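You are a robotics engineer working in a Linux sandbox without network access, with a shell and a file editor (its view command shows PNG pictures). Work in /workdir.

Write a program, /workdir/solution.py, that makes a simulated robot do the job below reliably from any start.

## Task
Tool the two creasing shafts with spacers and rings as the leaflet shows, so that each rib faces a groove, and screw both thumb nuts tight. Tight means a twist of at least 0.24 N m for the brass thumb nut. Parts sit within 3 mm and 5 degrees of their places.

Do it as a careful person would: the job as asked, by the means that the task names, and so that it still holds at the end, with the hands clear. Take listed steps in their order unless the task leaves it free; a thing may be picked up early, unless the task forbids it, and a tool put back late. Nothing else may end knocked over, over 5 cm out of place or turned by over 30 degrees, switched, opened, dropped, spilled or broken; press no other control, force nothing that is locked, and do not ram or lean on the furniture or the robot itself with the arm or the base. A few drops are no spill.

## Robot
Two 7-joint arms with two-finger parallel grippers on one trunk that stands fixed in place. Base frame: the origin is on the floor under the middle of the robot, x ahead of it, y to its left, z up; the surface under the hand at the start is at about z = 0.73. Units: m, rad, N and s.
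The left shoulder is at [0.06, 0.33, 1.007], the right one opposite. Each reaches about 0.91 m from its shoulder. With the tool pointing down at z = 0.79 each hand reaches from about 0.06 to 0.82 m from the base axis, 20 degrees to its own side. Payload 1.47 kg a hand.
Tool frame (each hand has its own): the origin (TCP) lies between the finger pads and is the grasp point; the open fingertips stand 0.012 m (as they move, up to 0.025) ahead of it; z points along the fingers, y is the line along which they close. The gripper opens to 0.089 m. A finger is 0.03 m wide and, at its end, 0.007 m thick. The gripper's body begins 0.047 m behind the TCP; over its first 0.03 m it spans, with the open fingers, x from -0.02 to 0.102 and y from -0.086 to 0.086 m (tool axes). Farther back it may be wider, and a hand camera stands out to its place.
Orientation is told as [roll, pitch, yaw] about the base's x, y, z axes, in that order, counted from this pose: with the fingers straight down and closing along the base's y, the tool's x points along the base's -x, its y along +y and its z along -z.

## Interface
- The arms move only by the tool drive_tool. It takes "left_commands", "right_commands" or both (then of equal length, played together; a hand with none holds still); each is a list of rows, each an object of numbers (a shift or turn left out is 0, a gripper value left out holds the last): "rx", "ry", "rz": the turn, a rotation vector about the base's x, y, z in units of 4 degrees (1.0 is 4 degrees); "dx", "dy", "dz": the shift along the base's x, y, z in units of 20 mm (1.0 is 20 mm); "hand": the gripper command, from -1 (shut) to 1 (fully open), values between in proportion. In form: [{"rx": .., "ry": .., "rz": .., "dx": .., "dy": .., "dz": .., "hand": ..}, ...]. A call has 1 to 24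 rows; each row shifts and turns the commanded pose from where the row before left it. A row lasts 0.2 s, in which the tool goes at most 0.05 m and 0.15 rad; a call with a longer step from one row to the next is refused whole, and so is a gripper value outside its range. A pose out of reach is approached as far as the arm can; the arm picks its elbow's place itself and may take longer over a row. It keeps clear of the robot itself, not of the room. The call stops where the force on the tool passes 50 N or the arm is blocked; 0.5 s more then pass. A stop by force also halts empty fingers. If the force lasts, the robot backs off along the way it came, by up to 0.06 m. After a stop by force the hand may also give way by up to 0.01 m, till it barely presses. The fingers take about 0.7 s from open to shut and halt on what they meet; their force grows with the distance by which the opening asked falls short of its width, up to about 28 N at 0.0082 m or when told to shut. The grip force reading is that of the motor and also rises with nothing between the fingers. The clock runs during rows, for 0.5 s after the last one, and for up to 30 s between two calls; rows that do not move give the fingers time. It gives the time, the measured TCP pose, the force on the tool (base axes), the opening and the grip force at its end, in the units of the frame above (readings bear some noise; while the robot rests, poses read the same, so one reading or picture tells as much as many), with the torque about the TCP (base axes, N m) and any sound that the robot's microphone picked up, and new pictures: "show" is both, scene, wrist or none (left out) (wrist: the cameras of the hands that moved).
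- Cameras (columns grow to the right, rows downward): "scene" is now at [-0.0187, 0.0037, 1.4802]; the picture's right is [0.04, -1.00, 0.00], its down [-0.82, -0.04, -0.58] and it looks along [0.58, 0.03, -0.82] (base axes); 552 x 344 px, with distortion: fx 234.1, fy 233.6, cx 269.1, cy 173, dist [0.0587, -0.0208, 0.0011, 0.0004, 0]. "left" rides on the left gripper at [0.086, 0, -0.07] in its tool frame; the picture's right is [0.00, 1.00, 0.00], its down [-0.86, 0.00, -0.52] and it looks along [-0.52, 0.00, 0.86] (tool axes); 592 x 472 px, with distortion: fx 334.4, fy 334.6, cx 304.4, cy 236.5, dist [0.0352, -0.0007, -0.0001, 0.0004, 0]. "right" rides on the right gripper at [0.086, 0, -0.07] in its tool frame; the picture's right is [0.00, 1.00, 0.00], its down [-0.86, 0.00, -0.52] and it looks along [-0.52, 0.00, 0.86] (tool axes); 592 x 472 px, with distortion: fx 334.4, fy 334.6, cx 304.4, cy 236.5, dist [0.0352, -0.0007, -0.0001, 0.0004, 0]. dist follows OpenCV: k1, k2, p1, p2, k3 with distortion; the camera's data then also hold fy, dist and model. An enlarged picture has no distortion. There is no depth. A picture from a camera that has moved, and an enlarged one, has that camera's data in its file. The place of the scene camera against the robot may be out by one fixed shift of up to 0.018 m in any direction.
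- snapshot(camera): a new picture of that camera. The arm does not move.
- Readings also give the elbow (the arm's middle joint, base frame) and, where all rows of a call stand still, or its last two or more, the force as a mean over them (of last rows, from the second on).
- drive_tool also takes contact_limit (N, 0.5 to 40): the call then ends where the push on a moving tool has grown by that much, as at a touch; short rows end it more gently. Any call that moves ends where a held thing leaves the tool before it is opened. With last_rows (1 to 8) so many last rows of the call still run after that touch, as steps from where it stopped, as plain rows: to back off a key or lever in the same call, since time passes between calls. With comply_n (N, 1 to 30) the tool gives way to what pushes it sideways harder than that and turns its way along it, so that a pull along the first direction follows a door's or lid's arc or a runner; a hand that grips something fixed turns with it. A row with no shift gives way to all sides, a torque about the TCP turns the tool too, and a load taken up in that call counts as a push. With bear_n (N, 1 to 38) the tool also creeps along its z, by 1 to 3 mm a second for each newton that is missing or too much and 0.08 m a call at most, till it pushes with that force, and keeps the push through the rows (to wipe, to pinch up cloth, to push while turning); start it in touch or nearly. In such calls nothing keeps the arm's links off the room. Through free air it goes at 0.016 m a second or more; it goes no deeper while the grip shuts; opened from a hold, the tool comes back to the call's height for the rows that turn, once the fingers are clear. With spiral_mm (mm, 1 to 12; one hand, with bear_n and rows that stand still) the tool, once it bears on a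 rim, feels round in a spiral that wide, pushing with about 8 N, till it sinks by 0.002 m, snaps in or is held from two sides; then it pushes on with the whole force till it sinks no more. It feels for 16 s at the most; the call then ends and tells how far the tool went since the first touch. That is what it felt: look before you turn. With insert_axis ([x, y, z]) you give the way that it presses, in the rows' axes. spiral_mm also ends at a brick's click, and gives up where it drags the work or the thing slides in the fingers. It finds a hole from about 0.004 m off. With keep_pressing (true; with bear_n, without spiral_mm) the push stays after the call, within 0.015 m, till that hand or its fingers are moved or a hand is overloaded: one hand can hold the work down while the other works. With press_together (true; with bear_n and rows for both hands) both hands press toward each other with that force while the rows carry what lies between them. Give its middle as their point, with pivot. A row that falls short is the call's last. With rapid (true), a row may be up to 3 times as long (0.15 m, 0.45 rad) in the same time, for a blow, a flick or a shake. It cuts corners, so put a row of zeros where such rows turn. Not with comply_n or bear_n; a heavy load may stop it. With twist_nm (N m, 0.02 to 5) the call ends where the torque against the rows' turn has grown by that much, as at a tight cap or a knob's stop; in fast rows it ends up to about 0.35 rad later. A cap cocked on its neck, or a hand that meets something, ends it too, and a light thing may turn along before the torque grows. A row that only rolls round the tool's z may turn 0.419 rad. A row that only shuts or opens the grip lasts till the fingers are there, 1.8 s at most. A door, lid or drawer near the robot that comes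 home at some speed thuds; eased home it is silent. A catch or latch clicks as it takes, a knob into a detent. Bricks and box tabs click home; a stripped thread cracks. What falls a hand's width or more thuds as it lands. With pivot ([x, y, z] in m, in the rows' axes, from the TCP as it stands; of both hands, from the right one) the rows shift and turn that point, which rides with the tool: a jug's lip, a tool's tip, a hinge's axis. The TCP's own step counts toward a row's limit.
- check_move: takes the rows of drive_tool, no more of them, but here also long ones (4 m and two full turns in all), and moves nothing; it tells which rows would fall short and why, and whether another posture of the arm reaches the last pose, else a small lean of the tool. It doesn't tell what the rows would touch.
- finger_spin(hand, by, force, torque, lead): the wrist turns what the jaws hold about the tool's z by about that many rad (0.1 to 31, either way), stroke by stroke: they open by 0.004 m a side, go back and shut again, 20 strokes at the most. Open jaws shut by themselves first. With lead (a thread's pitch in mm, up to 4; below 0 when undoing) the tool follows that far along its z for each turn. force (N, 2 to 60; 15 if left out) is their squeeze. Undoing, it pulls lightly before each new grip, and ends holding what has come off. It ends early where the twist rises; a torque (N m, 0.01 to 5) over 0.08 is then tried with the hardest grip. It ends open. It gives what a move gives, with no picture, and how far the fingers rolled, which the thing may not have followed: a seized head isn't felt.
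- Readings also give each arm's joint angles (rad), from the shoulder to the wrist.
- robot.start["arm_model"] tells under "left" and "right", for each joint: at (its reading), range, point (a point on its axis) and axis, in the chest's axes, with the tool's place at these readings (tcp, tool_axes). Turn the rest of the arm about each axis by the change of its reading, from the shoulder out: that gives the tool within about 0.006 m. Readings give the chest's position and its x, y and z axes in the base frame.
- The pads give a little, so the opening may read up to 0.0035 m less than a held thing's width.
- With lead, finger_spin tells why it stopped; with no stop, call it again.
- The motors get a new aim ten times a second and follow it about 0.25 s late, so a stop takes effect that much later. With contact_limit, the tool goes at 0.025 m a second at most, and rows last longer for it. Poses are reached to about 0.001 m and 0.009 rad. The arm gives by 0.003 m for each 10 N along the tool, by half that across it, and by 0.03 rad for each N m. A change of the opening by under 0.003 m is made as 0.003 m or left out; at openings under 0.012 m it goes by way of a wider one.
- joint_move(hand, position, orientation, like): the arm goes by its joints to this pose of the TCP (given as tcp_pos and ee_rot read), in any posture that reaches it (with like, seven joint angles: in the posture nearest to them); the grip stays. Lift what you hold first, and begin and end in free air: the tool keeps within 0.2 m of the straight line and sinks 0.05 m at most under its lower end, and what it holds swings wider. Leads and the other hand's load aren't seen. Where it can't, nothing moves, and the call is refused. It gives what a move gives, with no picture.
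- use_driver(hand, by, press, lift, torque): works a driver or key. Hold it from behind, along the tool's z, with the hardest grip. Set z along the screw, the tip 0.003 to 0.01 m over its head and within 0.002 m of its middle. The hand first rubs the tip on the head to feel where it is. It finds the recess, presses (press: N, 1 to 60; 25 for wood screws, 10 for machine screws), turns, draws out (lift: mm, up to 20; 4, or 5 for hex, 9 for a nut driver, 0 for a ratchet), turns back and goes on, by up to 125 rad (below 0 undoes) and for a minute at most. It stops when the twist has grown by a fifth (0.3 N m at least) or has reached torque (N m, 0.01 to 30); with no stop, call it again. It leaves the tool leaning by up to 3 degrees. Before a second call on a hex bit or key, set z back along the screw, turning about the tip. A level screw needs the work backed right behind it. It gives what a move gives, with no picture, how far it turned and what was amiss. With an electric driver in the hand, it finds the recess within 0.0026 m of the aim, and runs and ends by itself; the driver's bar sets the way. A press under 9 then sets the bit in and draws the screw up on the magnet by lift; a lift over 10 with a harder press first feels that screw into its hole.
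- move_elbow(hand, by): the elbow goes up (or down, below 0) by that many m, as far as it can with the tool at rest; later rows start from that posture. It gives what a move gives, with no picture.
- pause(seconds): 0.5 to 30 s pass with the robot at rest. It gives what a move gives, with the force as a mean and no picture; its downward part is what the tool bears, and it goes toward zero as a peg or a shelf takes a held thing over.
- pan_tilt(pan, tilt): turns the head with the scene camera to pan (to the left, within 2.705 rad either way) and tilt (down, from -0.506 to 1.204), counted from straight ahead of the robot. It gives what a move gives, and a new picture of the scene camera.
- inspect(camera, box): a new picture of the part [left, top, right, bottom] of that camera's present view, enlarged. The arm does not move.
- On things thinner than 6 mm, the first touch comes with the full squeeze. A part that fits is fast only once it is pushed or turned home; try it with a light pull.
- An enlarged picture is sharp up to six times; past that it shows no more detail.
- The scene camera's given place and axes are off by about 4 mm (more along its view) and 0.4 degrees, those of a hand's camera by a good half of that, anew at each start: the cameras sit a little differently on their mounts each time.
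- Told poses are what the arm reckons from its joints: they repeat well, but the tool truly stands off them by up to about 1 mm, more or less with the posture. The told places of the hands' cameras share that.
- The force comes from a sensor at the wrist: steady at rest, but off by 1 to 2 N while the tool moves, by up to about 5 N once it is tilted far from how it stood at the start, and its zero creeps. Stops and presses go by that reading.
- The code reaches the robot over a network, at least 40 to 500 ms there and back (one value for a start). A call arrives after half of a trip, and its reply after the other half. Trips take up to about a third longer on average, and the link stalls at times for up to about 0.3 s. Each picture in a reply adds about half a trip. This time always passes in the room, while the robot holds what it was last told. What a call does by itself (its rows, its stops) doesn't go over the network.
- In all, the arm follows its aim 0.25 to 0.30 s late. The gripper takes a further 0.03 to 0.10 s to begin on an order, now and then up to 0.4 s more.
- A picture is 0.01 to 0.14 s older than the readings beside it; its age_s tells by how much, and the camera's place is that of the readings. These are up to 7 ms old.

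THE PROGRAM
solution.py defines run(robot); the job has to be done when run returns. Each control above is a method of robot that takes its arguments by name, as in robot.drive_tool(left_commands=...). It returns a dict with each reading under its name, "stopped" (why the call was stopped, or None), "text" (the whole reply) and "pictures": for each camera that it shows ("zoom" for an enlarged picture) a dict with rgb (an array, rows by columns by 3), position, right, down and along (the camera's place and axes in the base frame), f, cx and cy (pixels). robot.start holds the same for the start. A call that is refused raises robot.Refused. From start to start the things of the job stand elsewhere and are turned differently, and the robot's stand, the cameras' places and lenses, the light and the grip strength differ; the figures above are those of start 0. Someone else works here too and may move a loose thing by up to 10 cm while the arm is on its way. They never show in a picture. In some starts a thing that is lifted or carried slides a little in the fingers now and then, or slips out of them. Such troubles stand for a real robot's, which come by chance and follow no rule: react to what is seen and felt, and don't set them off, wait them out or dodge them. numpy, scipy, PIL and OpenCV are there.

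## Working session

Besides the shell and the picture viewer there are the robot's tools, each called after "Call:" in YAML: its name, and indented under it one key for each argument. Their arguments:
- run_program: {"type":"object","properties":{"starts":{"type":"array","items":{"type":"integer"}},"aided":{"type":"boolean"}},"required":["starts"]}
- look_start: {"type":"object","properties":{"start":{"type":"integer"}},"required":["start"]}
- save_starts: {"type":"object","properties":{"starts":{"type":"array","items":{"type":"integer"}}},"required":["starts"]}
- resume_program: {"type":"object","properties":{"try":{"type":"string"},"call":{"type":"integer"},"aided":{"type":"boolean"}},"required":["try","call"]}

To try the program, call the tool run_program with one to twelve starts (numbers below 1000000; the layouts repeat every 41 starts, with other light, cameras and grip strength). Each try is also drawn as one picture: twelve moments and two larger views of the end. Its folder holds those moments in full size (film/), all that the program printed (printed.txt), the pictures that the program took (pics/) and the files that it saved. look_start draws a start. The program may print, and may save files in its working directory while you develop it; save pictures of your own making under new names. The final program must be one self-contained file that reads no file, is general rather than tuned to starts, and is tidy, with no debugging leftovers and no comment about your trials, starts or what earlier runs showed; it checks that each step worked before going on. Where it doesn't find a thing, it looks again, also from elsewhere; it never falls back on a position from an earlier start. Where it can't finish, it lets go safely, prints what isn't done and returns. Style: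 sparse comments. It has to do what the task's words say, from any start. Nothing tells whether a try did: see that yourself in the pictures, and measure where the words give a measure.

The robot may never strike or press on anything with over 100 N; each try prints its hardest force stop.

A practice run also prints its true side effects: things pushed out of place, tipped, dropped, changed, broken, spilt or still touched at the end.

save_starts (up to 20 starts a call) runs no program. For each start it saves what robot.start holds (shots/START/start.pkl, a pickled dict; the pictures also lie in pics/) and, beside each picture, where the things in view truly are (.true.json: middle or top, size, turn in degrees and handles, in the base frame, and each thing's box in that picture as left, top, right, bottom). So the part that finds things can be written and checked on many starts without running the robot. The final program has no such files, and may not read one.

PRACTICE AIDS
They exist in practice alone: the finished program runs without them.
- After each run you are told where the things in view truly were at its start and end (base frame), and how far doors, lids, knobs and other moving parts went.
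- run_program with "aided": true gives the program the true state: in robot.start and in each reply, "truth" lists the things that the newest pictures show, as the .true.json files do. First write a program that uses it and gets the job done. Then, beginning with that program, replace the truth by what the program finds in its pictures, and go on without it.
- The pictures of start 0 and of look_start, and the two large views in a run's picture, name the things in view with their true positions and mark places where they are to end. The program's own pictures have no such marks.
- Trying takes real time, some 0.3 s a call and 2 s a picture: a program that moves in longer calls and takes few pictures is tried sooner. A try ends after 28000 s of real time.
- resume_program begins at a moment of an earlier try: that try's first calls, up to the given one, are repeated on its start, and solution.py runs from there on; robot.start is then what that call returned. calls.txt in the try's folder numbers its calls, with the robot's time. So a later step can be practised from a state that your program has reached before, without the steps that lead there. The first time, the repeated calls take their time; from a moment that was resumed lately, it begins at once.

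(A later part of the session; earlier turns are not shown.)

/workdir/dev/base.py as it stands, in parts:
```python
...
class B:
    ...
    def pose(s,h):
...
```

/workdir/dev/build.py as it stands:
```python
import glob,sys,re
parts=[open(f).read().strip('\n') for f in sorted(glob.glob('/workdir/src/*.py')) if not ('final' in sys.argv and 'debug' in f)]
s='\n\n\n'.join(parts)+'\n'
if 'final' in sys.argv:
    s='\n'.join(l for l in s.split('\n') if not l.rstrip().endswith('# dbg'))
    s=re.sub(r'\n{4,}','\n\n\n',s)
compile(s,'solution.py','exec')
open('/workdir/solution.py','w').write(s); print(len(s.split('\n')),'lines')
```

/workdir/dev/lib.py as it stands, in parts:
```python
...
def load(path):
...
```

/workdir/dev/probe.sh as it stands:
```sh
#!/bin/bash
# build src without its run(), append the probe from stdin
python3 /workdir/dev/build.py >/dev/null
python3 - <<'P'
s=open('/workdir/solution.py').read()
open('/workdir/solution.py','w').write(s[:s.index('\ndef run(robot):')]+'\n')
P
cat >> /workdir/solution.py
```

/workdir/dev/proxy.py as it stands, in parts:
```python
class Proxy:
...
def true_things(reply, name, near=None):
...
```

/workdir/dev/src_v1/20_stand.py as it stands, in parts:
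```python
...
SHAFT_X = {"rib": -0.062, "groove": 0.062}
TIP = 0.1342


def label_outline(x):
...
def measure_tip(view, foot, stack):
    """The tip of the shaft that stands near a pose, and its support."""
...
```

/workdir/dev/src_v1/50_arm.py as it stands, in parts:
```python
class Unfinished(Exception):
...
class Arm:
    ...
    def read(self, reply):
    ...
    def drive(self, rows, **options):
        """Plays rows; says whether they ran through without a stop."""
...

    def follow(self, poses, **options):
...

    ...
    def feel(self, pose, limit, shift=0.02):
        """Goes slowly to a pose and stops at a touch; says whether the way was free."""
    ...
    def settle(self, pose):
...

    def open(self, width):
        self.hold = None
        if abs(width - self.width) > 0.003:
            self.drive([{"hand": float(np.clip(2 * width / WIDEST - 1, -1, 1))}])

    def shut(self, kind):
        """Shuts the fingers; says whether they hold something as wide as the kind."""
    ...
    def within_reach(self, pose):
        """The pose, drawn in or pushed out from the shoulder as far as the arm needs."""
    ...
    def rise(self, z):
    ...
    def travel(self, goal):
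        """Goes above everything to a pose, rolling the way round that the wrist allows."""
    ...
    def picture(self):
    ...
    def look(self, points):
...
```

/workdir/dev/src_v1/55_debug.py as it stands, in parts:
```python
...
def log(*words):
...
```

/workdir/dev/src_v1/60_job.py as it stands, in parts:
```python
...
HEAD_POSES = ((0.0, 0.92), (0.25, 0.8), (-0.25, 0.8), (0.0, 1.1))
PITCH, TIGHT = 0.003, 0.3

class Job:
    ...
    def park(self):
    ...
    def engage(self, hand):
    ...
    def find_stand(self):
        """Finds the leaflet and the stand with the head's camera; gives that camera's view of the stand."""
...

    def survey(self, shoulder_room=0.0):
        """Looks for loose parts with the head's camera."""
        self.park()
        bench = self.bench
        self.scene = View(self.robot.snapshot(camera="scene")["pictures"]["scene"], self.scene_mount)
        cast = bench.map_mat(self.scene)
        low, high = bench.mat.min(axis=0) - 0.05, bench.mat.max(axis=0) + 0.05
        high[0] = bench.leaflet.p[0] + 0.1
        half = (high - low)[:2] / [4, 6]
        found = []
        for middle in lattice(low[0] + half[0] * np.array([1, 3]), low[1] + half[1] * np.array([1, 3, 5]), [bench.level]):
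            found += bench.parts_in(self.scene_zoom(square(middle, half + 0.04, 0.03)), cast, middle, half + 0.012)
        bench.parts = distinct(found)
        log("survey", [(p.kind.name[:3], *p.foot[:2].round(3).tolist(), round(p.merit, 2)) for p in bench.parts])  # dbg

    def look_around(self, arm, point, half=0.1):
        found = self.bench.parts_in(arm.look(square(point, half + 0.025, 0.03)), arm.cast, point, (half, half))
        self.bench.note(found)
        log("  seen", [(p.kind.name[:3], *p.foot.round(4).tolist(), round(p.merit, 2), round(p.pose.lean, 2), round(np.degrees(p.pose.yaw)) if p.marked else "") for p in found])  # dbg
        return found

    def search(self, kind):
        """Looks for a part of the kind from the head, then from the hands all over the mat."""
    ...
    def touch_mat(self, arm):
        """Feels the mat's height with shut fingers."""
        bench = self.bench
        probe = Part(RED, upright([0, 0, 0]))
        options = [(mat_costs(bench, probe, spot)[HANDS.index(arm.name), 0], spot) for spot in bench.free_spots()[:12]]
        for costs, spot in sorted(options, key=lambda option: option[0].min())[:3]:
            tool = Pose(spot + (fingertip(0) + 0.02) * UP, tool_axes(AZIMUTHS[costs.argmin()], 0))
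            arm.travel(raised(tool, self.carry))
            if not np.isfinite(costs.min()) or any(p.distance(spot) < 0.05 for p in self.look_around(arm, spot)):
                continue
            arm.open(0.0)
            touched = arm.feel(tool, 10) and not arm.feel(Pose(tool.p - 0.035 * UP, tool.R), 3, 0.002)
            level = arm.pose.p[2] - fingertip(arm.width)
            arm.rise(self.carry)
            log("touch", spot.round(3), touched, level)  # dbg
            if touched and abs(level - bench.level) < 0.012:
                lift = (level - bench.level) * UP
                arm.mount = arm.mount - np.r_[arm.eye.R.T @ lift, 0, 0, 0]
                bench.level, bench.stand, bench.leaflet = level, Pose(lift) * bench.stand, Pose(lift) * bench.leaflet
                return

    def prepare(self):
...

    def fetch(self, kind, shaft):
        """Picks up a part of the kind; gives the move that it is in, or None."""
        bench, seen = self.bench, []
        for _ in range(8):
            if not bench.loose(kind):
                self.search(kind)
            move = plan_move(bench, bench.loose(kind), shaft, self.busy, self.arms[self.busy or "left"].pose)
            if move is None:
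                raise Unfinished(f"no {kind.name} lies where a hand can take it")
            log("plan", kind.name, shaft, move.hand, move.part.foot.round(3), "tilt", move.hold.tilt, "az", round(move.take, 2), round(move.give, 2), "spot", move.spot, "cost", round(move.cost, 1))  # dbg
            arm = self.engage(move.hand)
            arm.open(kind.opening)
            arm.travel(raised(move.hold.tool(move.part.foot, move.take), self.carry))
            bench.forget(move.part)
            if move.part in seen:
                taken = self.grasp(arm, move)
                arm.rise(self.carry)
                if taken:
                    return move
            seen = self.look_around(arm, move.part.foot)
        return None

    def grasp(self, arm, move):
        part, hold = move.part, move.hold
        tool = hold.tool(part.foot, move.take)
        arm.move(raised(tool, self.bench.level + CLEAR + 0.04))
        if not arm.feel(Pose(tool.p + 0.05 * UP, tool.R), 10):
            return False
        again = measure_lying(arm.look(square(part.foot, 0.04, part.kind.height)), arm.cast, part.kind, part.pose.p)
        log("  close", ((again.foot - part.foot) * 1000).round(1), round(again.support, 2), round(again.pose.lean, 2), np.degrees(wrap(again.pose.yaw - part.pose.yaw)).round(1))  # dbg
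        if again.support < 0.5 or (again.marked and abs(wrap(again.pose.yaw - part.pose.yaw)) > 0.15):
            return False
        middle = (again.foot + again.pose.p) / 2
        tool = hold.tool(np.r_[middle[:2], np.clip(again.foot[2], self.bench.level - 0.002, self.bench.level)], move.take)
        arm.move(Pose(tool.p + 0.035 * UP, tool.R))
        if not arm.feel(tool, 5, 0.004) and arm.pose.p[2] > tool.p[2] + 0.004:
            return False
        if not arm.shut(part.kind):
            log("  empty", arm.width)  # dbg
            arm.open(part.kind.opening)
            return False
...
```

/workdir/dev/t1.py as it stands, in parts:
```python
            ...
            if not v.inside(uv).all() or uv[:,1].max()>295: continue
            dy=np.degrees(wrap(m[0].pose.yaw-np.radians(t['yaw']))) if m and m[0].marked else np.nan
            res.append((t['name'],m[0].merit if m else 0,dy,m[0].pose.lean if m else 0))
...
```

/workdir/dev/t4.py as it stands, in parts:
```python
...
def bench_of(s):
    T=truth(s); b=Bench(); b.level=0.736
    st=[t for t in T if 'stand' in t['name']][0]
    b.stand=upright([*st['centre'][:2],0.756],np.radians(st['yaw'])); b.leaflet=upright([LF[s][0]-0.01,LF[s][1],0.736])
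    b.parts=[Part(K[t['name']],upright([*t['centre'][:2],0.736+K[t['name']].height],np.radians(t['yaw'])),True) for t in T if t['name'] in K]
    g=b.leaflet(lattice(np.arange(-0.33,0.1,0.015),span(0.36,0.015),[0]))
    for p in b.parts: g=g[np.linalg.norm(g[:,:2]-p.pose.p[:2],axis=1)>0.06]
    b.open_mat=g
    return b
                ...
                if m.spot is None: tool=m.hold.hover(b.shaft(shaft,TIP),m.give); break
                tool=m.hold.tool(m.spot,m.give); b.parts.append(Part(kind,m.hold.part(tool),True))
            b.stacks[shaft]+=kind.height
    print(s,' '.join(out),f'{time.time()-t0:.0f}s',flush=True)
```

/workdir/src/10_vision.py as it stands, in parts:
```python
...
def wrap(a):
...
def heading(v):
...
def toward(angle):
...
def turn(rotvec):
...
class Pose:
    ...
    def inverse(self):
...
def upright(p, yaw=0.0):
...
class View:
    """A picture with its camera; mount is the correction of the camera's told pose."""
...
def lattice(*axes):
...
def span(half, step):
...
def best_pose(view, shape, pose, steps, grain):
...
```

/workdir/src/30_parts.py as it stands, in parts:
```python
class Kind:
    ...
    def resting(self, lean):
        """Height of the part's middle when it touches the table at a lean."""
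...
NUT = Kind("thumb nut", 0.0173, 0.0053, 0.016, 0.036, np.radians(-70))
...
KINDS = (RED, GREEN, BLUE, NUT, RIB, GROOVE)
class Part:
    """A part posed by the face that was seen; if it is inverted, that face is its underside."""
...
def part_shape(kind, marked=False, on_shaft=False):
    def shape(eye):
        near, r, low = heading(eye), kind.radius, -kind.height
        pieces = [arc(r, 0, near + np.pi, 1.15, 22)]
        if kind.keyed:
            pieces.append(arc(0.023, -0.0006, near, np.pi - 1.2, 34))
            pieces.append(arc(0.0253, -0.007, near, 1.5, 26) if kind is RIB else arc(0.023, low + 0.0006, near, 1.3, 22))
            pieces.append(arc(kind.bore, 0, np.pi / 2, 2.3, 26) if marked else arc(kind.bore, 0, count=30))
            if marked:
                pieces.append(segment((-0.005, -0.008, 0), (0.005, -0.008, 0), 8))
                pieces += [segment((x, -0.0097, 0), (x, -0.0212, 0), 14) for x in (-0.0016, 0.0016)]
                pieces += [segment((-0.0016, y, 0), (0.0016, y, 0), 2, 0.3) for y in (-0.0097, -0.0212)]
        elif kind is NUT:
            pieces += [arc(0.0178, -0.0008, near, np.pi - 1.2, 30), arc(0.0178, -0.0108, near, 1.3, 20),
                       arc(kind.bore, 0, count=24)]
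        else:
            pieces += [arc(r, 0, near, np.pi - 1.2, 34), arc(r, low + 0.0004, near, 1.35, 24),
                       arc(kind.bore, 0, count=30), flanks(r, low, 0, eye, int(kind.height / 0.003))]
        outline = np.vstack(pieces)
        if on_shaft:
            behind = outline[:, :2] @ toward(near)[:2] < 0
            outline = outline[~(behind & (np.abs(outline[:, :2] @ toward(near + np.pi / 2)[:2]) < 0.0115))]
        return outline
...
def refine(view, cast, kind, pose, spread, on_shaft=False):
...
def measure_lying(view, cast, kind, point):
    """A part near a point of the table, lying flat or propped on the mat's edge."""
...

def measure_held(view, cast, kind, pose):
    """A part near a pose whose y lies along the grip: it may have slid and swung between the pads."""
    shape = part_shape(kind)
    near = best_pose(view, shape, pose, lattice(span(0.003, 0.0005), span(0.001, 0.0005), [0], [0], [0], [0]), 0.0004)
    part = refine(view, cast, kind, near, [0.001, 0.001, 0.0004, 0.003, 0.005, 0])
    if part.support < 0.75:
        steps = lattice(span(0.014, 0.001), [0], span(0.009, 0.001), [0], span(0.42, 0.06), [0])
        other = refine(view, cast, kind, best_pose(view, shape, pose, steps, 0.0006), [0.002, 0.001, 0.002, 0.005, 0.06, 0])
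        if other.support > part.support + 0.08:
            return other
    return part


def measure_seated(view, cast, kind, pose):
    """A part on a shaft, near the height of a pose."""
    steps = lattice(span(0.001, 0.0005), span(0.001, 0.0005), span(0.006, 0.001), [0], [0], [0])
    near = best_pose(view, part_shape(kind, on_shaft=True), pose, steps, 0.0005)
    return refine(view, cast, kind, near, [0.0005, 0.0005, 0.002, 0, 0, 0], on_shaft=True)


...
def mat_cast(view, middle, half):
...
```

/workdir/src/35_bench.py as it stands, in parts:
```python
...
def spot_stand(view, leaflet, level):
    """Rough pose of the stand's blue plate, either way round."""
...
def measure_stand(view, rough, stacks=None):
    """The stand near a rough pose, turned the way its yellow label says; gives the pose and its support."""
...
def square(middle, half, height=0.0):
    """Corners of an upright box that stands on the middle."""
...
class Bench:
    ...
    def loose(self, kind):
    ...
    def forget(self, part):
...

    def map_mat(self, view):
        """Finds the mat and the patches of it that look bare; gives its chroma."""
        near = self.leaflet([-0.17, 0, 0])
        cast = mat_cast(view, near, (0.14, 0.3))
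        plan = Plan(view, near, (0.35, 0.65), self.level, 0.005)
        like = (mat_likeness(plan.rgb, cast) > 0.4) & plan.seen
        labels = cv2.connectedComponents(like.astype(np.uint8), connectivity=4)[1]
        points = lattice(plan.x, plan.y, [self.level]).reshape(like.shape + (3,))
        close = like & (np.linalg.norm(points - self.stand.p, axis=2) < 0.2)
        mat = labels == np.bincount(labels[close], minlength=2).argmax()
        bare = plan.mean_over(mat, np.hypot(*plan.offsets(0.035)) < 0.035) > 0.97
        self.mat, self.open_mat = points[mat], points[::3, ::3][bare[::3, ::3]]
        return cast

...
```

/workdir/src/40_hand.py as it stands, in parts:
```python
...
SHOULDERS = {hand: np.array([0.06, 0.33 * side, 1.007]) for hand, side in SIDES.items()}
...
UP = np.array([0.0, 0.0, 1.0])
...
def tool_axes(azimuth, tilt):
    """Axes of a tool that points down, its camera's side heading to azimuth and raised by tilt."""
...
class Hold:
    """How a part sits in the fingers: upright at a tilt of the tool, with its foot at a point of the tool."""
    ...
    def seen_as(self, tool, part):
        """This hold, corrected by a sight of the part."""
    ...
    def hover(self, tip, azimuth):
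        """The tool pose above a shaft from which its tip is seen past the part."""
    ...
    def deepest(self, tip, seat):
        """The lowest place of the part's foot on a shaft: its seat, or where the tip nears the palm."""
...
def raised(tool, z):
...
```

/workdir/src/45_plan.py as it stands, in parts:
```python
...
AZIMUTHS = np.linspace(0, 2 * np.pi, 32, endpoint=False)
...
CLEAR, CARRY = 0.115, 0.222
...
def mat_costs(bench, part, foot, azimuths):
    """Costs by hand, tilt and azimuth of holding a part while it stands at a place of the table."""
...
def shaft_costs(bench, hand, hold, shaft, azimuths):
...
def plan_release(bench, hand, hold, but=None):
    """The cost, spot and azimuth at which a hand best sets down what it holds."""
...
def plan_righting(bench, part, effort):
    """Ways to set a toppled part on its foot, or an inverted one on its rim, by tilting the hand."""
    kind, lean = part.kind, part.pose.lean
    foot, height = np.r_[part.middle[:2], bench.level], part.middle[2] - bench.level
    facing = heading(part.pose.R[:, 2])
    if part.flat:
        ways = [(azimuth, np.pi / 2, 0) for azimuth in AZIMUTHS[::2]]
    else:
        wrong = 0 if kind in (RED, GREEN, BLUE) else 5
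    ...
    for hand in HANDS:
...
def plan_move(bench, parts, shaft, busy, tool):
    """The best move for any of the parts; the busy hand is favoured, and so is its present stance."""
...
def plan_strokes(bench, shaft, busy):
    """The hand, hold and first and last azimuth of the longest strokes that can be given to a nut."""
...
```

```bash
cd /workdir; python3 - <<'E'
def sub(f,a,b,n=1):
    s=open(f).read(); assert s.count(a)>=1,(f,a); open(f,'w').write(s.replace(a,b) if n==0 else s.replace(a,b,n))
f='src/60_job.py'
s=open(f).read()
a=s.index('    def fetch(self'); 
s=s[:a]+'''    def fetch(self, kind, shaft):
        """Picks up a part of the kind; gives the move that it is in, or None."""
        bench, seen = self.bench, []
        for _ in range(8):
            if not bench.loose(kind):
                self.search(kind)
            move = plan_move(bench, bench.loose(kind), shaft, self.busy, self.arms[self.busy or "left"].pose)
            if move is None:
                self.survey()
                return None
            log("plan", kind.name, shaft, move.hand, move.part.foot.round(3), "tilt", move.hold.tilt, "az", round(move.take, 2), round(move.give, 2), "spot", move.spot, "release", move.release and round(move.release.tilt, 2), "cost", round(move.cost, 1))  # dbg
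            arm = self.engage(move.hand)
            arm.open(kind.opening)
            below = np.r_[move.part.middle[:2], bench.level]
            arm.travel(raised(move.hold.tool(below, move.take), self.carry))
            bench.forget(move.part)
            if move.part in seen:
                taken = self.grasp(arm, move)
                arm.rise(self.carry)
                if taken:
                    return move
            seen = self.look_around(arm, below)
        return None

    def grasp(self, arm, move):
        """Goes down, looks at the part once more from close by and takes it; says whether it is held."""
        part, hold, kind = move.part, move.hold, move.part.kind
        floor = self.bench.floor(part)
        tool = hold.tool(np.r_[part.middle[:2], floor], move.take)
        arm.move(raised(tool, floor + CLEAR + 0.04))
        if not arm.feel(Pose(tool.p + 0.05 * UP, tool.R), 10):
            return False
        again = measure_again(arm.look(square(part.middle - 0.02 * UP, 0.04, 0.04)), arm.cast, part)
        turned = wrap(again.pose.yaw - part.pose.yaw) if again.marked and again.flat else 0.0
        log("  close", ((again.foot - part.foot) * 1000).round(1), round(again.support, 2), round(again.pose.lean, 2), np.degrees(turned).round(1), again.inverted)  # dbg
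        if again.support < 0.5 or again.inverted != part.inverted or abs(turned) > 0.15:
            return False
        move.give += turned * (move.spot is not None)
        tool = hold.tool(np.r_[again.middle[:2], floor], move.take + turned)
        arm.move(Pose(tool.p + 0.035 * UP, tool.R))
        if not arm.feel(tool, 5, 0.004) and arm.pose.p[2] > tool.p[2] + 0.004:
            return False
        if not arm.shut(kind):
            log("  empty", arm.width)  # dbg
            arm.open(kind.opening)
            return False
        foot = arm.pose.inverse()(np.r_[again.middle[:2], again.foot[2] if again.flat else floor])
        arm.hold = Hold(kind, hold.tilt, foot * [1, 0, 1], again.pose.yaw - arm.pose.yaw)
        log("  held", arm.width, (hold.foot * 1000).round(1), (foot * 1000).round(1))  # dbg
        return True

    def put_down(self, arm, hold, spot, azimuth):
        """Sets the held part on a spot of the mat; says whether there was room."""
        tool = hold.tool(spot, azimuth)
        arm.travel(raised(tool, self.carry))
        arm.move(raised(tool, self.bench.level + CLEAR + 0.04))
        if arm.feel(Pose(tool.p + 0.02 * UP, tool.R), 6):
            arm.feel(Pose(tool.p - 0.005 * UP, tool.R), 3, 0.002)
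        log("  put", round((arm.pose.p - tool.p)[2] * 1000, 1), arm.force)  # dbg
        room = arm.pose.p[2] < tool.p[2] + 0.008
        if room:
            arm.open(hold.kind.opening)
        arm.rise(self.carry)
        if hold.tilt > 0.55:
            arm.travel(raised(Hold(hold.kind, 0.0).tool(spot, azimuth), self.carry))
        self.look_around(arm, spot)
        return room

    def set_aside(self, arm):
        """Puts whatever the hand holds on a free spot."""
        for _ in range(5):
            if not arm.hold:
                return
            arm.rise(self.carry)
            spot, azimuth = plan_release(self.bench, arm.name, arm.hold)[1:]
            if spot is None:
                break
            self.bench.strays.add(arm.hold.kind)
            if not self.put_down(arm, arm.hold, spot, azimuth):
                self.bench.avoid(spot)
        if arm.hold:
            raise Unfinished(f"there is no room to put the {arm.hold.kind.name} down")

    def pursue(self, arm, kind):
        """Looks for a part that has slipped out, under the hand first and then on the whole table."""
        bench = self.bench
        below = np.r_[arm.pose.p[:2], bench.level]
        known = len(bench.loose(kind))
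        bench.strays.add(kind)
        arm.rise(self.carry)
        arm.open(kind.opening)
        self.look_around(arm, below, 0.13)
        if len(bench.loose(kind)) <= known:
            self.survey()

    def refind_stand(self, arm):
        """Looks for the stand again from the hand, for it may have been pushed."""
        bench = self.bench
        arm.rise(self.carry + 0.06)
        view = View(arm.picture(), arm.mount)
        for rough in (bench.stand, spot_stand(view, bench.leaflet, bench.level)):
            stand, support = measure_stand(view, rough, bench.stacks) if rough else (None, 0.0)
            log("  refind", stand and stand.p.round(4), stand and np.degrees(stand.yaw).round(1), support)  # dbg
            if support > 0.55:
                bench.stand = upright(np.r_[stand.p[:2], bench.stand.p[2]], stand.yaw)
                return
        self.find_stand()

    def sight(self, arm, shaft, azimuth):
        """From above a shaft, measures its tip and how the part sits in the fingers; gives the tip or None."""
        bench, hold = self.bench, arm.hold
        tip = bench.shaft(shaft, TIP)
        arm.travel(hold.hover(tip, azimuth))
        expected = hold.part(arm.pose)
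        view = arm.look(np.vstack([square(expected.p, 0.028, -hold.kind.height), square(tip, 0.015, -0.03)]))
        part = measure_held(view, arm.cast, hold.kind, Pose(expected.p, expected.R @ turn([0, 0, -hold.spin])))
        seen, support = measure_tip(view, Pose(bench.shaft(shaft, 0), bench.stand.R), bench.stacks[shaft])
        if part.support > 0.45:
            arm.hold = hold.seen_as(arm.pose, part)
        log("  sight", "part", round(part.support, 2), ((arm.hold.foot - hold.foot) * 1000).round(1), "tilt", round(arm.hold.tilt - hold.tilt, 3), "spin", np.degrees(wrap(arm.hold.spin - hold.spin)).round(1), part.marked, "tip", round(support, 2), ((seen - tip) * 1000).round(1), arm.width)  # dbg
        if support < 0.45 or np.linalg.norm(seen - tip) > 0.004:
            self.refind_stand(arm)
            return None
        return seen if part.support > 0.45 and not part.inverted else None

    def thread(self, arm, shaft, azimuth):
        """Lowers the held part over a shaft, as far as the hand can follow; gives the shaft's tip if it went on."""
        bench, kind = self.bench, arm.hold.kind
        seat = bench.shaft(shaft, bench.stacks[shaft])[2]
        for attempt in range(3):
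            tip = self.sight(arm, shaft, azimuth)
            hold, width = arm.hold, arm.width
            if kind.keyed:
                azimuth = bench.stand.yaw - hold.spin
            if not np.isfinite(shaft_costs(bench, arm.name, hold, shaft, [azimuth])[0]):
                break
            if tip is None:
                continue
            arm.move(hold.tool(tip + 0.012 * UP, azimuth))
            arm.settle(hold.tool(tip + (0.006 if kind is NUT else -0.01) * UP, azimuth))
            if kind is NUT:
                goal, enough = tip - (MOUTH + 0.002) * UP, tip[2] - 0.006
            else:
                goal, enough = hold.deepest(tip, seat + 0.0005), max(seat + 0.004, tip[2] - 0.036)
            arm.feel(hold.tool(goal, azimuth), 4 if kind is NUT else 10, 0.001 if kind is NUT else 0.003)
            if attempt and arm.pose(hold.foot)[2] > enough and kind is NUT:
                arm.drive([{}] * 4, bear_n=6, spiral_mm=3, insert_axis=[0, 0, -1])
            foot = arm.pose(hold.foot)
            log("  thread", ((foot - goal) * 1000).round(1), "depth", round(1000 * (tip[2] - foot[2]), 1), arm.force, arm.torque, arm.width)  # dbg
            if foot[2] < enough and not (kind.keyed and abs(arm.width - width) > 0.001):
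                return tip
            arm.feel(Pose(arm.pose.p + (tip[2] + 0.01 - foot[2]) * UP, arm.pose.R), 15, 0.006)
            arm.rise(self.carry)
        return None

    def on_shaft(self, arm, kind, top):
        """A part of the kind as seen from the hand near a place on a shaft, or None."""
        for roll in (0.0, 0.9, -0.9):
            if roll:
                outward = heading(top - SHOULDERS[arm.name])
                arm.travel(raised(Pose(top, tool_axes(outward + roll, 0.15)), self.carry))
            view = arm.look(square(top - 0.02 * UP, 0.032, 0.04))
            part = measure_seated(view, arm.cast, kind, Pose(top, self.bench.stand.R))
            log("  seated", kind.name, round(part.support, 2), round(part.merit, 2), ((part.pose.p - top) * 1000).round(1), np.degrees(wrap(part.pose.yaw - self.bench.stand.yaw)).round(1) if part.marked else "", arm.time)  # dbg
            if part.support > 0.6 and part.merit > 0.2 and abs(part.pose.p[2] - top[2]) < 0.004:
                return part
            arm.rise(self.carry)
        return None

    def seated(self, arm, kind, shaft, tip):
        """Lets go and draws back; says whether the part is seen in its place on the shaft."""
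        arm.open(kind.width + 0.012)
        arm.rise(self.carry - 0.02)
        arm.move(arm.within_reach(Pose(arm.pose.p + 0.035 * toward(arm.pose.yaw), arm.pose.R)))
        foot = TIP - MOUTH if kind is NUT else self.bench.stacks[shaft]
        part = self.on_shaft(arm, kind, tip + (foot + kind.height - TIP) * UP)
        arm.rise(self.carry)
        return part is not None

    def add(self, kind, shaft):
        """Puts a part of the kind on a shaft."""
        bench = self.bench
        for _ in range(24):
            try:
                move = self.fetch(kind, shaft)
                if move is None:
                    continue
                arm = self.arms[move.hand]
                if move.spot is not None:
                    self.put_down(arm, move.release or arm.hold, move.spot, move.give)
                else:
                    tip = self.thread(arm, shaft, move.give)
                    if tip is not None and self.seated(arm, kind, shaft, tip):
                        return
                    if tip is not None:
                        raise Unfinished(f"the {kind.name} is not seen in its place")
                self.set_aside(arm)
            except Lost:
                log("LOST")  # dbg
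                arm, tip = self.arms[self.busy], bench.shaft(shaft, TIP)
                if np.linalg.norm((arm.pose.p - tip)[:2]) < 0.03 and self.seated(arm, kind, shaft, tip):
                    return
                self.pursue(arm, kind)
        raise Unfinished(f"the {kind.name} could not be put on")

    def tighten(self, arm, axis, last, idle):
        """Turns in small steps, not past the last azimuth; says whether the twist has reached the mark."""
        step, twist = 0.02, arm.twist(axis) - idle
        while twist < TIGHT and step < wrap(arm.pose.yaw - last - np.pi + 0.3) + np.pi - 0.3:
            arm.wind(axis, step, step)
            before, twist = twist, arm.twist(axis) - idle
            log("    tighten", round(step, 3), round(twist, 3), round(arm.pose.yaw, 3), arm.force, arm.width)  # dbg
            rate = max((twist - before) / step, 0.1)
            step = float(np.clip(0.6 * (TIGHT + 0.03 - twist) / rate, 0.012, min(1.5 * step, 0.06)))
        return twist >= TIGHT

    def screw(self, shaft):
        """Runs the nut on a shaft down in strokes and tightens it."""
        bench = self.bench
        plan = plan_strokes(bench, shaft, self.busy)
        if plan is None:
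            raise Unfinished(f"no hand can turn the nut on the {shaft} shaft")
        hand, hold, first, last = plan
        log("strokes", hand, hold.tilt, round(first, 2), round(last, 2))  # dbg
        arm = self.engage(hand)
        seat, foot = bench.shaft(shaft, bench.stacks[shaft]), bench.shaft(shaft, TIP - MOUTH)
        arm.open(NUT.opening)
        arm.travel(raised(hold.tool(foot, first), self.carry))
        arm.move(hold.tool(foot + 0.035 * UP, first))
        nut = self.on_shaft(arm, NUT, foot + NUT.height * UP)
        if nut is None:
            raise Unfinished(f"the nut is not seen on the {shaft} shaft")
        foot[:2] = nut.pose.p[:2]
        arm.travel(hold.tool(foot + 0.035 * UP, first))
        arm.feel(hold.tool(foot, first), 8, 0.005)
        turned, tight = 0.0, False
        while not tight:
            if turned > 1.6 * RUN:
                raise Unfinished(f"the nut on the {shaft} shaft does not get tight")
            arm.settle(hold.tool(foot, first))
            idle, tare = arm.twist(foot), arm.force
            if not arm.shut(NUT):
                raise Unfinished(f"the nut on the {shaft} shaft could not be gripped")
            log("  grip", (arm.force - tare).round(1), arm.width)  # dbg
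            free = arm.wind(foot, first - last - 0.1, 0.14 if turned + first - last < RUN - 5 else 0.05, twist_nm=0.13)
            log("  stroke", free, round(arm.twist(foot) - idle, 3), (arm.force - tare).round(1), arm.time)  # dbg
            tight = not free and self.tighten(arm, foot, last, idle)
            angle = wrap(first - arm.pose.yaw - np.pi + 0.3) + np.pi - 0.3
            turned += max(angle, 0.5)
            foot[2] = max(foot[2] - angle * LEAD, seat[2])
            log("  turned", round(turned, 1), round(1000 * (foot[2] - seat[2]), 1))  # dbg
            arm.open(NUT.width + 0.011)
            if not tight:
                arm.follow([hold.tool(foot, a) for a in np.linspace(first - angle, first, 2 + int(angle / 0.4))[1:]], rapid=True)
        arm.move(Pose(arm.pose.p + 0.035 * UP, arm.pose.R))
        seen = self.on_shaft(arm, NUT, np.r_[foot[:2], seat[2] + NUT.height])
        arm.rise(self.carry)
        if seen is None:
            raise Unfinished(f"the nut on the {shaft} shaft is tight but not down on the spacer")

    def work(self):
        if self.bench.stand is None:  # dbg
            self.prepare()  # dbg
        # final: self.prepare()
        while self.todo:
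            checkpoint(self)  # dbg
            kind, shaft = self.todo[0]
            self.add(kind, shaft)
            if kind is NUT:
                self.screw(shaft)
            self.bench.stacks[shaft] += kind.height
            self.todo.pop(0)

    def withdraw(self):
        """Lets go of what is held and takes the hands away."""
        if self.busy:
            arm = self.arms[self.busy]
            try:
                self.set_aside(arm)
            except (Lost, Unfinished) as why:
                print("While letting go:", str(why) or "the part slipped out")
            if not arm.hold and arm.width < NUT.opening:
                arm.open(NUT.opening)
        self.park()


def run(robot):
    robot = Counted(robot)  # dbg
    job = Job(robot)
    job = resumed(job)  # dbg
    try:
        job.work()
        print("Both shafts are tooled and both nuts are tight.")
    except (Unfinished, robot.Refused) as why:
        print(f"Stopped: {why}. Not done:", ", ".join(f"{kind.name} on the {shaft} shaft" for kind, shaft in job.todo))
    job.withdraw()
'''
s=s.replace("PITCH, TIGHT = 0.003, 0.3","""# A nut's thread takes at MOUTH below the shaft's tip; it sinks by LEAD a radian and is down after about RUN radians.
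MOUTH, RUN, TIGHT = 0.0095, 40.0, 0.32""")
s=s.replace("def survey(self, shoulder_room=0.0):","def survey(self):")
s=s.replace("mat_costs(bench, probe, spot)[","mat_costs(bench, probe, spot, AZIMUTHS)[")
s=s.replace('round(p.pose.lean, 2), round(np.degrees(p.pose.yaw)) if p.marked else "")','round(p.pose.lean, 2), round(np.degrees(p.pose.yaw)) if p.marked else "INV" * p.inverted)')
open(f,'w').write(s)

f='src/50_arm.py'
sub(f,'''    def open(self, width):''','''    def wind(self, axis, angle, step, **options):
        """Turns clockwise about the upright through a point and sinks with the thread; says whether it went freely."""
        angles = np.linspace(0, angle, 1 + int(np.ceil(angle / step)))[1:]
        start = Pose(-axis) * self.pose
        return self.follow([upright(axis - a * LEAD * UP, -a) * start for a in angles], **options)

    def twist(self, axis):
        """The torque on the tool about the upright through a point."""
        return float(self.torque[2] - np.cross(axis - self.pose.p, self.force)[2])

    def open(self, width):''')
f='src/20_stand.py'
sub(f,'TIP = 0.1342\n','TIP = 0.1342\nLEAD = 0.0015 / (2 * np.pi)\n')

f='src/35_bench.py'
sub(f,'''    def map_mat(self''','''    def floor(self, part):
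        """The height of what a part lies on."""
        low = part.middle[2] - part.kind.resting(part.pose.lean)
        return low if low > self.level + 0.008 else float(np.clip(low, self.level - 0.002, self.level))

    def avoid(self, spot):
        self.open_mat = self.open_mat[np.linalg.norm((self.open_mat - spot)[:, :2], axis=1) > 0.05]

    def map_mat(self''')
f='src/45_plan.py'
sub(f,'''    foot, height = np.r_[part.middle[:2], bench.level], part.middle[2] - bench.level
''','''    foot = np.r_[part.middle[:2], bench.floor(part)]
    height = part.middle[2] - foot[2]
''')
f='src/30_parts.py'
sub(f,'def measure_held(','''def measure_again(view, cast, part):
    return measure_lying(view, cast, part.kind, part.pose.p)


def measure_held(''')
sub(f,'steps = lattice(span(0.001, 0.0005), span(0.001, 0.0005), span(0.006, 0.001), [0], [0], [0])\n    near = best_pose(view, part_shape(kind, on_shaft=True), pose, steps, 0.0005)\n    return refine(view, cast, kind, near, [0.0005, 0.0005, 0.002, 0, 0, 0], on_shaft=True)',
 'steps = lattice(span(0.0015, 0.0005), span(0.0015, 0.0005), span(0.006, 0.001), [0], [0], [0])\n    near = best_pose(view, part_shape(kind, on_shaft=True), pose, steps, 0.0005)\n    return refine(view, cast, kind, near, [0.0005, 0.0005, 0.002, 0, 0, 0], on_shaft=True)')

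open('src/55_debug.py','a').write('''
import io as _io, base64 as _b64, zlib as _zl
STATE = None
class Counted:
    def __init__(self, robot):
        self._r, self.n, self.Refused, self.start = robot, 0, robot.Refused, robot.start
        if STATE:
            pics = {c: self.snapshot(camera=c)["pictures"][c] for c in ("left", "right", "scene")}
            self.start = dict(self.pause(seconds=0.5)); self.start["pictures"] = pics
    def __getattr__(self, k):
        f = getattr(self._r, k)
        def g(**a):
            self.n += 1
            self.last = f(**a)
            return self.last
        return g
class _P(_pk.Pickler):
    def persistent_id(self, o):
        if isinstance(o, Kind): return ("kind", o.name)
        if isinstance(o, Pose): return ("pose", o.p.tolist(), o.R.tolist())
        if isinstance(o, Part): return ("part", o.kind.name, o.pose.p.tolist(), o.pose.R.tolist(), o.inverted, o.support, o.merit)
class _U(_pk.Unpickler):
    def persistent_load(self, i):
        K = {k.name: k for k in KINDS}
        if i[0] == "kind": return K[i[1]]
        if i[0] == "pose": return Pose(i[1], i[2])
        p = Part(K[i[1]], Pose(i[2], i[3]), i[4], i[5]); p.merit = i[6]; return p
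def checkpoint(job):
    b = dict(job.bench.__dict__); b["mat"] = b["mat"][::7]
    d = dict(bench=b, todo=job.todo, busy=job.busy, scene_mount=job.scene_mount, arms={n: (a.mount, a.cast) for n, a in job.arms.items()})
    o = _io.BytesIO(); _P(o).dump(d)
    name = "state_%02d_%d.txt" % (16 - len(job.todo), job.robot.n)
    log("checkpoint", name, job.todo[0][0].name, job.todo[0][1])
    with open("states.txt", "a") as f: f.write(name + " " + _b64.b64encode(_zl.compress(o.getvalue())).decode() + "\\n")
def resumed(job):
    if STATE:
        d = _U(_io.BytesIO(_zl.decompress(_b64.b64decode(STATE)))).load()
        job.bench.__dict__.update(d["bench"]); job.todo, job.busy, job.scene_mount = d["todo"], d["busy"], d["scene_mount"]
        for n, a in job.arms.items(): a.mount, a.cast = d["arms"][n]
        job.scene = View(job.robot.start["pictures"]["scene"], job.scene_mount)
    return job
''')
s=open('dev/build.py').read()
s=s.replace("    s=re.sub(r'\\n{4,}'","    s=s.replace('# final: ','')\n    s=re.sub(r'\\n{4,}'")
s=s.replace("compile(s,","""if 'state' in sys.argv:
    i=sys.argv.index('state'); run,step=sys.argv[i+1],int(sys.argv[i+2])
    name,blob=[l.split() for l in open(f'/workdir/runs/{run}/states.txt') if l.startswith('state_%02d_'%step)][0]
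    s=s.replace('STATE = None','STATE = %r'%blob); print(name)
compile(s,""")
open('dev/build.py','w').write(s)
s=open('dev/probe.sh').read().replace('build.py >/dev/null','build.py "$@"'); open('dev/probe.sh','w').write(s)
s=open('dev/t4.py').read().replace("np.radians(t['yaw'])),True)","np.radians(t['yaw'])))").replace("b.parts.append(Part(kind,m.hold.part(tool),True))","b.parts.append(Part(kind,upright(m.spot+kind.height*UP,m.part.pose.yaw+m.give-m.take)))")
s=s.replace("            b.stacks[shaft]+=kind.height","            if kind is NUT:\n                q=plan_strokes(b,shaft,busy); out.append('FAIL:strokes' if q is None else f'[{q[0][0]} {q[1].tilt} {q[2]-q[3]:.1f}]')\n            b.stacks[shaft]+=kind.height")
open('dev/t4.py','w').write(s)
E
python3 dev/build.py; cd dev; (python3 t4.py 0 20 > /tmp/a.txt 2>&1 &  python3 t4.py 20 40 > /tmp/b.txt 2>&1; wait); cat /tmp/a.txt /tmp/b.txt
```

```text
1689 lines
0 l0 l0 l0 l0 l0 l0 l0 r0 r0 r0 l0 r11 r0 l0 l0 [l 0.0 5.4] l0 [l 0.0 5.4] 5s
1 l0 r0 r0 r0 r0 r15 l0 r0 r0 l15 l0 r0 l0 l15 l0 [l 0.0 5.4] r0 [r 0.0 5.4] 4s
2 r3 r0 r7 r0 r7 r22 r3 r0 r7 r0 l15 r0 l11 r22 r7 [r 0.06 2.6] r7 [r 0.0 5.4] 3s
3 l0 r0 r0 r0 r0 r0 r0 r0 r0 l7 l3 r22 r0 l7 l0 [l 0.0 5.4] l7 [r 0.0 5.4] 5s
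4 r0 r0 r0 r0 r0 l0 l0 r0 r0 l0 l0 r3 r3 l-7 l0 [l 0.0 5.4] l0 [l 0.0 5.4] 5s
5 l0 l0 l0 l0 l0 r0 l0 r0 r0 r0 r15 r0 r0 r0 l0 [l 0.0 5.4] l0 [l 0.0 5.4] 5s
6 l0 l0 l0 l0 l0 l0 l0 r0 r0 r0 l0 r0 l0 l0 l0 [l 0.0 5.4] l0 [l 0.0 5.4] 6s
7 l0 r0 r0 r0 r0 l11 l0 r0 r0 l11 l15 r0 l0 l11 l-14 [l 0.0 5.4] l-14 [r 0.0 5.4] 4s
8 l0 l0 l0 l0 l0 r0 l0 r0 r0 l0 l0 r0 r0 r0 l0 [l 0.0 5.4] l0 [l 0.0 5.4] 5s
9 l0 l3 l0 l3 l0 l3 l0 l3 l0 r0 r0 r0 r0 r0 l0 [l 0.0 5.4] l3 [l 0.0 5.4] 5s
10 l0 r0 r0 r0 r0 r0 r0 r0 r0 l0 l0 r11 r0 l7 l0 [l 0.0 5.4] l0 [l 0.0 5.4] 5s
11 l0 l0 l0 r0 l0 r0 l0 r0 l0 r0 l0 r3 l0 l0 l0 [l 0.0 5.4] l0 [l 0.0 5.4] 5s
12 l0 l0 l0 l0 l0 r3 l0 l0 l0 r3 l0 r3 l0 l0 l0 [l 0.0 5.4] l0 [l 0.0 5.4] 4s
13 l0 l0 l0 r0 r0 l0 l0 r0 r0 l0 l0 r22 r0 l0 l0 [l 0.0 5.4] l0 [l 0.0 5.4] 6s
14 l0 l0 l0 l0 l0 r0 l0 r0 r0 l0 l0 l0 l0 r0 r3 [r 0.0 5.4] r3 [r 0.0 5.4] 6s
15 l0 l0 l0 l0 l0 l0 l0 r0 r0 l0 l0 r0 r0 l0 l0 [l 0.0 5.4] l0 [l 0.0 5.4] 5s
16 r0 r0 r0 r0 r0 l0 l0 l0 l0 r0 l0 r0 r0 l0 l0 [l 0.0 5.4] l0 [l 0.0 5.4] 6s
17 l0 l0 l0 r0 r0 r0 r0 r0 r0 r0 l3 ? l7 r3 r0 [r 0.0 5.4] r0 [r 0.0 5.4] 6s
18 l0 l0 l0 r0 r0 l0 l0 r0 l0 r11 l0 r0 r0 l3 l11 [l 0.0 5.4] l11 [l 0.0 5.4] 5s
19 l0 l0 l0 l0 l0 l0 l0 r0 r3 l0 l0 r0 l0 l0 l0 [l 0.0 5.4] l0 [l 0.0 5.4] 5s
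20 l7 r7 l0 l11 l0 l15 l0 r7 l0 r7 l0 r29>(7.2) r7 l15 r29>(8.7) r7 l0 [l 0.0 5.4] l11 [l 0.19 2.2] 4s
21 l0 l3 l0 l3 l0 r15 l0 l11 l0 r3 l0 r-14(4.7) r15 l11 r15 [l 0.0 5.4] r3 [r 0.0 5.4] 4s
22 r0 r0 r0 r0 r0 r3 l0 r0 r0 l3 l0 r0 l0 l3 l0 [l 0.0 5.4] l3 [l 0.0 5.4] 5s
23 r0 r0 r0 r0 r0 r0 r0 r0 r0 r0 l15 r0 r0 l3 l22 [r 0.0 5.4] l3 [l 0.0 5.4] 4s
24 l0 l3 l0 l3 l0 r0 l0 r0 r0 r7 l0 r0 r0 r0 r0 [r 0.0 5.4] r0 [r 0.0 5.4] 5s
25 l0 l3 l0 l3 l0 r0 l0 r0 r0 r0 l0 r0 r0 l3 l0 [l 0.0 5.4] l3 [l 0.0 5.4] 5s
26 l0 l0 l0 l0 l0 l0 l0 r0 r3 l0 l0 r15 r3 r0 l7 [l 0.0 5.4] l7 [l 0.0 5.4] 4s
27 l0 l3 l0 l3 l0 l7 l0 l3 l0 r0 l0 r0 l3 l7 l0 [l 0.0 5.4] l3 [r 0.0 5.4] 4s
28 l0 l7 l0 r0 r7 l7 l0 r0 r7 r0 l11 r0 l0 r0 l0 [l 0.0 5.4] l7 [r 0.0 5.4] 4s
29 l0 l3 l0 l0 l0 r0 l0 r0 r0 r0 l0 r0 r0 l0 l0 [l 0.0 5.4] l3 [l 0.0 5.4] 5s
30 r0 r0 r0 r0 r0 r0 l3 r0 r0 r0 l3 r0 r0 l11 l3 [l 0.0 5.4] l11 [r 0.0 5.4] 4s
31 r3 r0 l11 r0 r3 r0 l22 r0 r3 l0 l15> r3 r0 r11 l0 l11 [r 0.0 5.4] l0 [l 0.0 5.4] 5s
32 l0 l0 l0 r0 r0 l0 l0 l7 l0 r0 l0 r0 r0 l0 l0 [l 0.0 5.4] l0 [l 0.0 5.4] 6s
33 l0 l0 l0 l0 l0 r0 l0 l0 l0 r0 l0 r0 r0 l0 l0 [l 0.0 5.4] l0 [l 0.0 5.4] 5s
34 l0 l0 l0 l0 l0 r0 l0 l0 l0 r0 l0 r0 l0 l0 l0 [l 0.0 5.4] l0 [l 0.0 5.4] 5s
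35 r0 l0 l3 r0 l3 r-7 l3 r3 r0 l-14 l3 l22 l3 l7 l3 [l 0.0 5.4] l0 [l 0.0 5.4] 4s
36 l0 l0 l0 l0 l0 l0 l0 l0 l0 r0 r0 r0 r0 l0 l0 [l 0.0 5.4] l0 [l 0.0 5.4] 5s
37 r0 r0 l0 l0 l0 r0 l0 r0 r0 l0 l0 r0 l0 l0 l0 [l 0.0 5.4] l0 [l 0.0 5.4] 5s
38 l0 l3 l0 l3 l0 r0 r0 r0 r0 l3 l0 l11 r0 r0 r0 [r 0.0 5.4] r0 [r 0.0 5.4] 6s
39 l7 l0 l7 l0 l11 r22 l7 l0 l7 r15 l11 r15 l11 r15 l7 [l 0.19 2.2] l0 [l 0.0 5.4] 3s
```

```bash
cd /workdir
(cat dev/proxy.py; cat <<'E'
def run(robot):
    robot = Proxy(robot)
    job = Job(robot); b = job.bench
    b.level = 0.7362; b.stand = upright([0.5108, 0.1105, 0.7562], np.radians(9.6)); b.leaflet = upright([0.675, 0.063, 0.736])
    b.stacks = {"rib": 0.116, "groove": 0.116}
    arm = job.arms["left"]; job.busy = "left"
    arm.mount = np.array([0.2, -0.4, -0.2, -2.7, -0.3, -0.3]) / 1000 - np.r_[arm.eye.R.T @ (0.0012 * UP), 0, 0, 0]
    arm.cast = mat_cast(View(arm.picture()), np.r_[arm.pose.p[:2], 0.736], (0.1, 0.1))
    arm.hold = Hold(NUT, 0.0, np.array([0, 0, 0.0259]))
    tip = job.thread(arm, "groove", 2.09)
    print(tip, job.seated(arm, NUT, "groove", tip), true_things(robot.snapshot(camera="left"), "nut"))
    try: job.screw("groove")
    except Unfinished as e: print(e)
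    print(true_things(robot.snapshot(camera="left"), "nut"))
E
) | dev/probe.sh
```

```text
1689 lines
```

Call:
resume_program:
  try: "runs/014_start0"
  call: 385
  aided: true

```text
start 0: the program ran to its end; ended at 811 s after 90 calls; force stops 0; side effects: none; picture: runs/019_start0/film.png
truly, at the start (base frame, m): creasing shaft stand middle [0.51, 0.112, 0.813], turned 10.0 degrees; red spacer middle [0.452, 0.298, 0.742], turned 160.0 degrees; rib ring middle [0.324, 0.355, 0.743], turned 140.0 degrees; green spacer middle [0.612, 0.327, 0.751], turned 60.0 degrees; rib ring middle [0.544, 0.224, 0.743], turned -100.0 degrees; blue spacer middle [0.391, 0.237, 0.746], turned -149.0 degrees; rib ring middle [0.411, 0.411, 0.743], turned -166.0 degrees; red spacer middle [0.624, 0.39, 0.742], turned -114.0 degrees; red spacer middle [0.633, -0.109, 0.742], turned 96.0 degrees; groove ring middle [0.578, -0.25, 0.743], turned 103.0 degrees; green spacer middle [0.353, -0.278, 0.751], turned 27.0 degrees; groove ring middle [0.357, -0.141, 0.743], turned -96.0 degrees; blue spacer middle [0.519, -0.313, 0.746], turned 14.0 degrees; groove ring middle [0.679, -0.208, 0.743], turned 29.0 degrees; red spacer middle [0.499, -0.006, 0.742], turned -89.0 degrees; brass thumb nut middle [0.515, 0.311, 0.744], turned 162.0 degrees
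truly, at the end (base frame, m): creasing shaft stand middle [0.51, 0.112, 0.813], turned 10.0 degrees; rib ring middle [0.449, 0.101, 0.853], turned 10.0 degrees; green spacer middle [0.449, 0.102, 0.797], turned 59.0 degrees; rib ring middle [0.449, 0.101, 0.775], turned 5.0 degrees; blue spacer middle [0.449, 0.102, 0.836], turned -147.0 degrees; rib ring middle [0.449, 0.101, 0.819], turned 12.0 degrees; red spacer middle [0.449, 0.101, 0.866], turned -107.0 degrees; red spacer middle [0.571, 0.123, 0.866], turned 22.0 degrees; groove ring middle [0.571, 0.123, 0.819], turned 13.0 degrees; green spacer middle [0.571, 0.122, 0.797], turned 26.0 degrees; groove ring middle [0.571, 0.123, 0.775], turned 7.0 degrees; blue spacer middle [0.571, 0.123, 0.836], turned 18.0 degrees; groove ring middle [0.571, 0.122, 0.853], turned 11.0 degrees; brass thumb nut middle [0.571, 0.123, 0.879], turned 160.0 degrees; brass thumb nut middle [0.426, -0.323, 0.744], turned -51.0 degrees; creaser board middle [0.592, 0.059, 0.733], turned -88.0 degrees
[0.57131453 0.12229572 0.8904    ] True [([0.571, 0.123, 0.888], 162.0, 0), ([0.426, -0.323, 0.744], -51.0, 0)]
[([0.571, 0.123, 0.879], 160.0, 0), ([0.426, -0.323, 0.744], -51.0, 0)]
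```

```bash
cd /workdir; cut -c1-150 $(ls -d runs/* | tail -1)/log.txt
```

```text
  sight part 0.98 [-0.8 -0.4  0.2] tilt 0.001 spin 0.0 False tip 0.73 [-0.6  1.5  0. ] 0.0352
  stop left [0.5713 0.1231 0.9065] [ 0.3  0.4 -0.6] [-0.1   0.14  0.01] 0.0349 ['stopped in row 17 (left hand): the force on the tool changed by as mu
  thread [-0.  -0.1  1.5] depth 10.0 [ 0.3  0.4 -0.6] [-0.1   0.14  0.01] 0.0349
  seated thumb nut 0.96 0.96 [-0.   0.5  0.3]  648.9
strokes left 0.0 2.31 -3.09
  seated thumb nut 1.0 1.0 [-0.6  1.9 -0.4]  653.4
  grip [ 2.7 -0.4  0.1] 0.0358
  stroke True 0.03 [ 2.7 -2.4 -0.1] 668.9
  turned 5.3 7.4
  grip [-2.8  0.5  0.6] 0.0358
  stroke True 0.041 [-1.9 -2.2 -0.1] 686.9
  turned 10.6 6.2
  grip [-1.4 -0.9  0. ] 0.0355
  stroke True 0.03 [-2.9 -0.1 -0.2] 704.5
  turned 15.9 4.9
  grip [0.4 0.2 0.1] 0.0352
  stroke True 0.03 [ 0.3 -1.1 -3.2] 720.8
  turned 21.2 3.6
  grip [0.1 0.1 0.1] 0.0349
  stroke True 0.04 [-1.3  0.5 -3.5] 741.2
  turned 26.5 2.4
  grip [ 0.6  0.4 -0.1] 0.0352
  stroke True -0.04 [ 0.9 -0.8 -1.4] 761.0
  turned 31.8 1.1
  grip [1.  0.7 0.2] 0.0352
  stroke True 0.04 [-3.4 -0.3  0.2] 794.8
  turned 37.1 0.0
  grip [ 0.   0.1 -0.1] 0.0352
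  stop left [0.5714 0.1231 0.9003] [ 1.3  1.  -0.5] [-0.06  0.16 -0.03] 0.0349 ['stopped in row 18 (left hand): the torque grew by the amount asked; t
  stroke False -0.04 [ 0.4  0.7 -0.1] 805.4
    tighten 0.02 0.119 1.503 [ 2.1  0.4 -0.4] 0.0349
    tighten 0.017 0.259 1.489 [ 1.2 -0.1 -0.6] 0.0349
    tighten 0.012 0.359 1.48 [ 2.1 -0.5 -0.5] 0.0349
  turned 37.9 0.0
  seated thumb nut 1.0 1.0 [-0.1 -0.4 -0.4]  810.1
```

```bash
cd /workdir; tail -16 runs/019_start0/calls.txt
(cat dev/proxy.py; cat <<'E'
def run(robot):
    robot = Proxy(robot)
    arm = Arm(robot, "left")
    axis = np.array([0.5713, 0.1228, 0.871]); y0 = arm.pose.yaw
    print(arm.width, arm.torque)
    arm.wind(axis, 0.55, 0.05)
    for k in range(60):
        arm.wind(axis, 0.02, 0.02)
        t = arm.twist(axis)
        r = robot.snapshot(camera="left") if k % 3 == 0 else None
        print(round(y0 - arm.pose.yaw, 3), round(t, 3), r and true_things(r, "nut", axis), r and true_things(r, "stand"), r and [x[1] for x in true_things(r, "ring", axis)], arm.stopped)
        if t > 1.0: break
E
) | dev/probe.sh
```

```text
460 786.5 s drive_tool
461 791.9 s drive_tool
462 794.8 s drive_tool
463 795.9 s drive_tool
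464 799.3 s drive_tool
465 800.2 s drive_tool
466 801.3 s drive_tool
467 805.4 s drive_tool
468 806.3 s drive_tool
469 807.1 s drive_tool
470 808.0 s drive_tool
471 809.1 s drive_tool
472 810.1 s drive_tool
473 810.2 s inspect
474 811.2 s drive_tool
475 811.3 s snapshot
1689 lines
```

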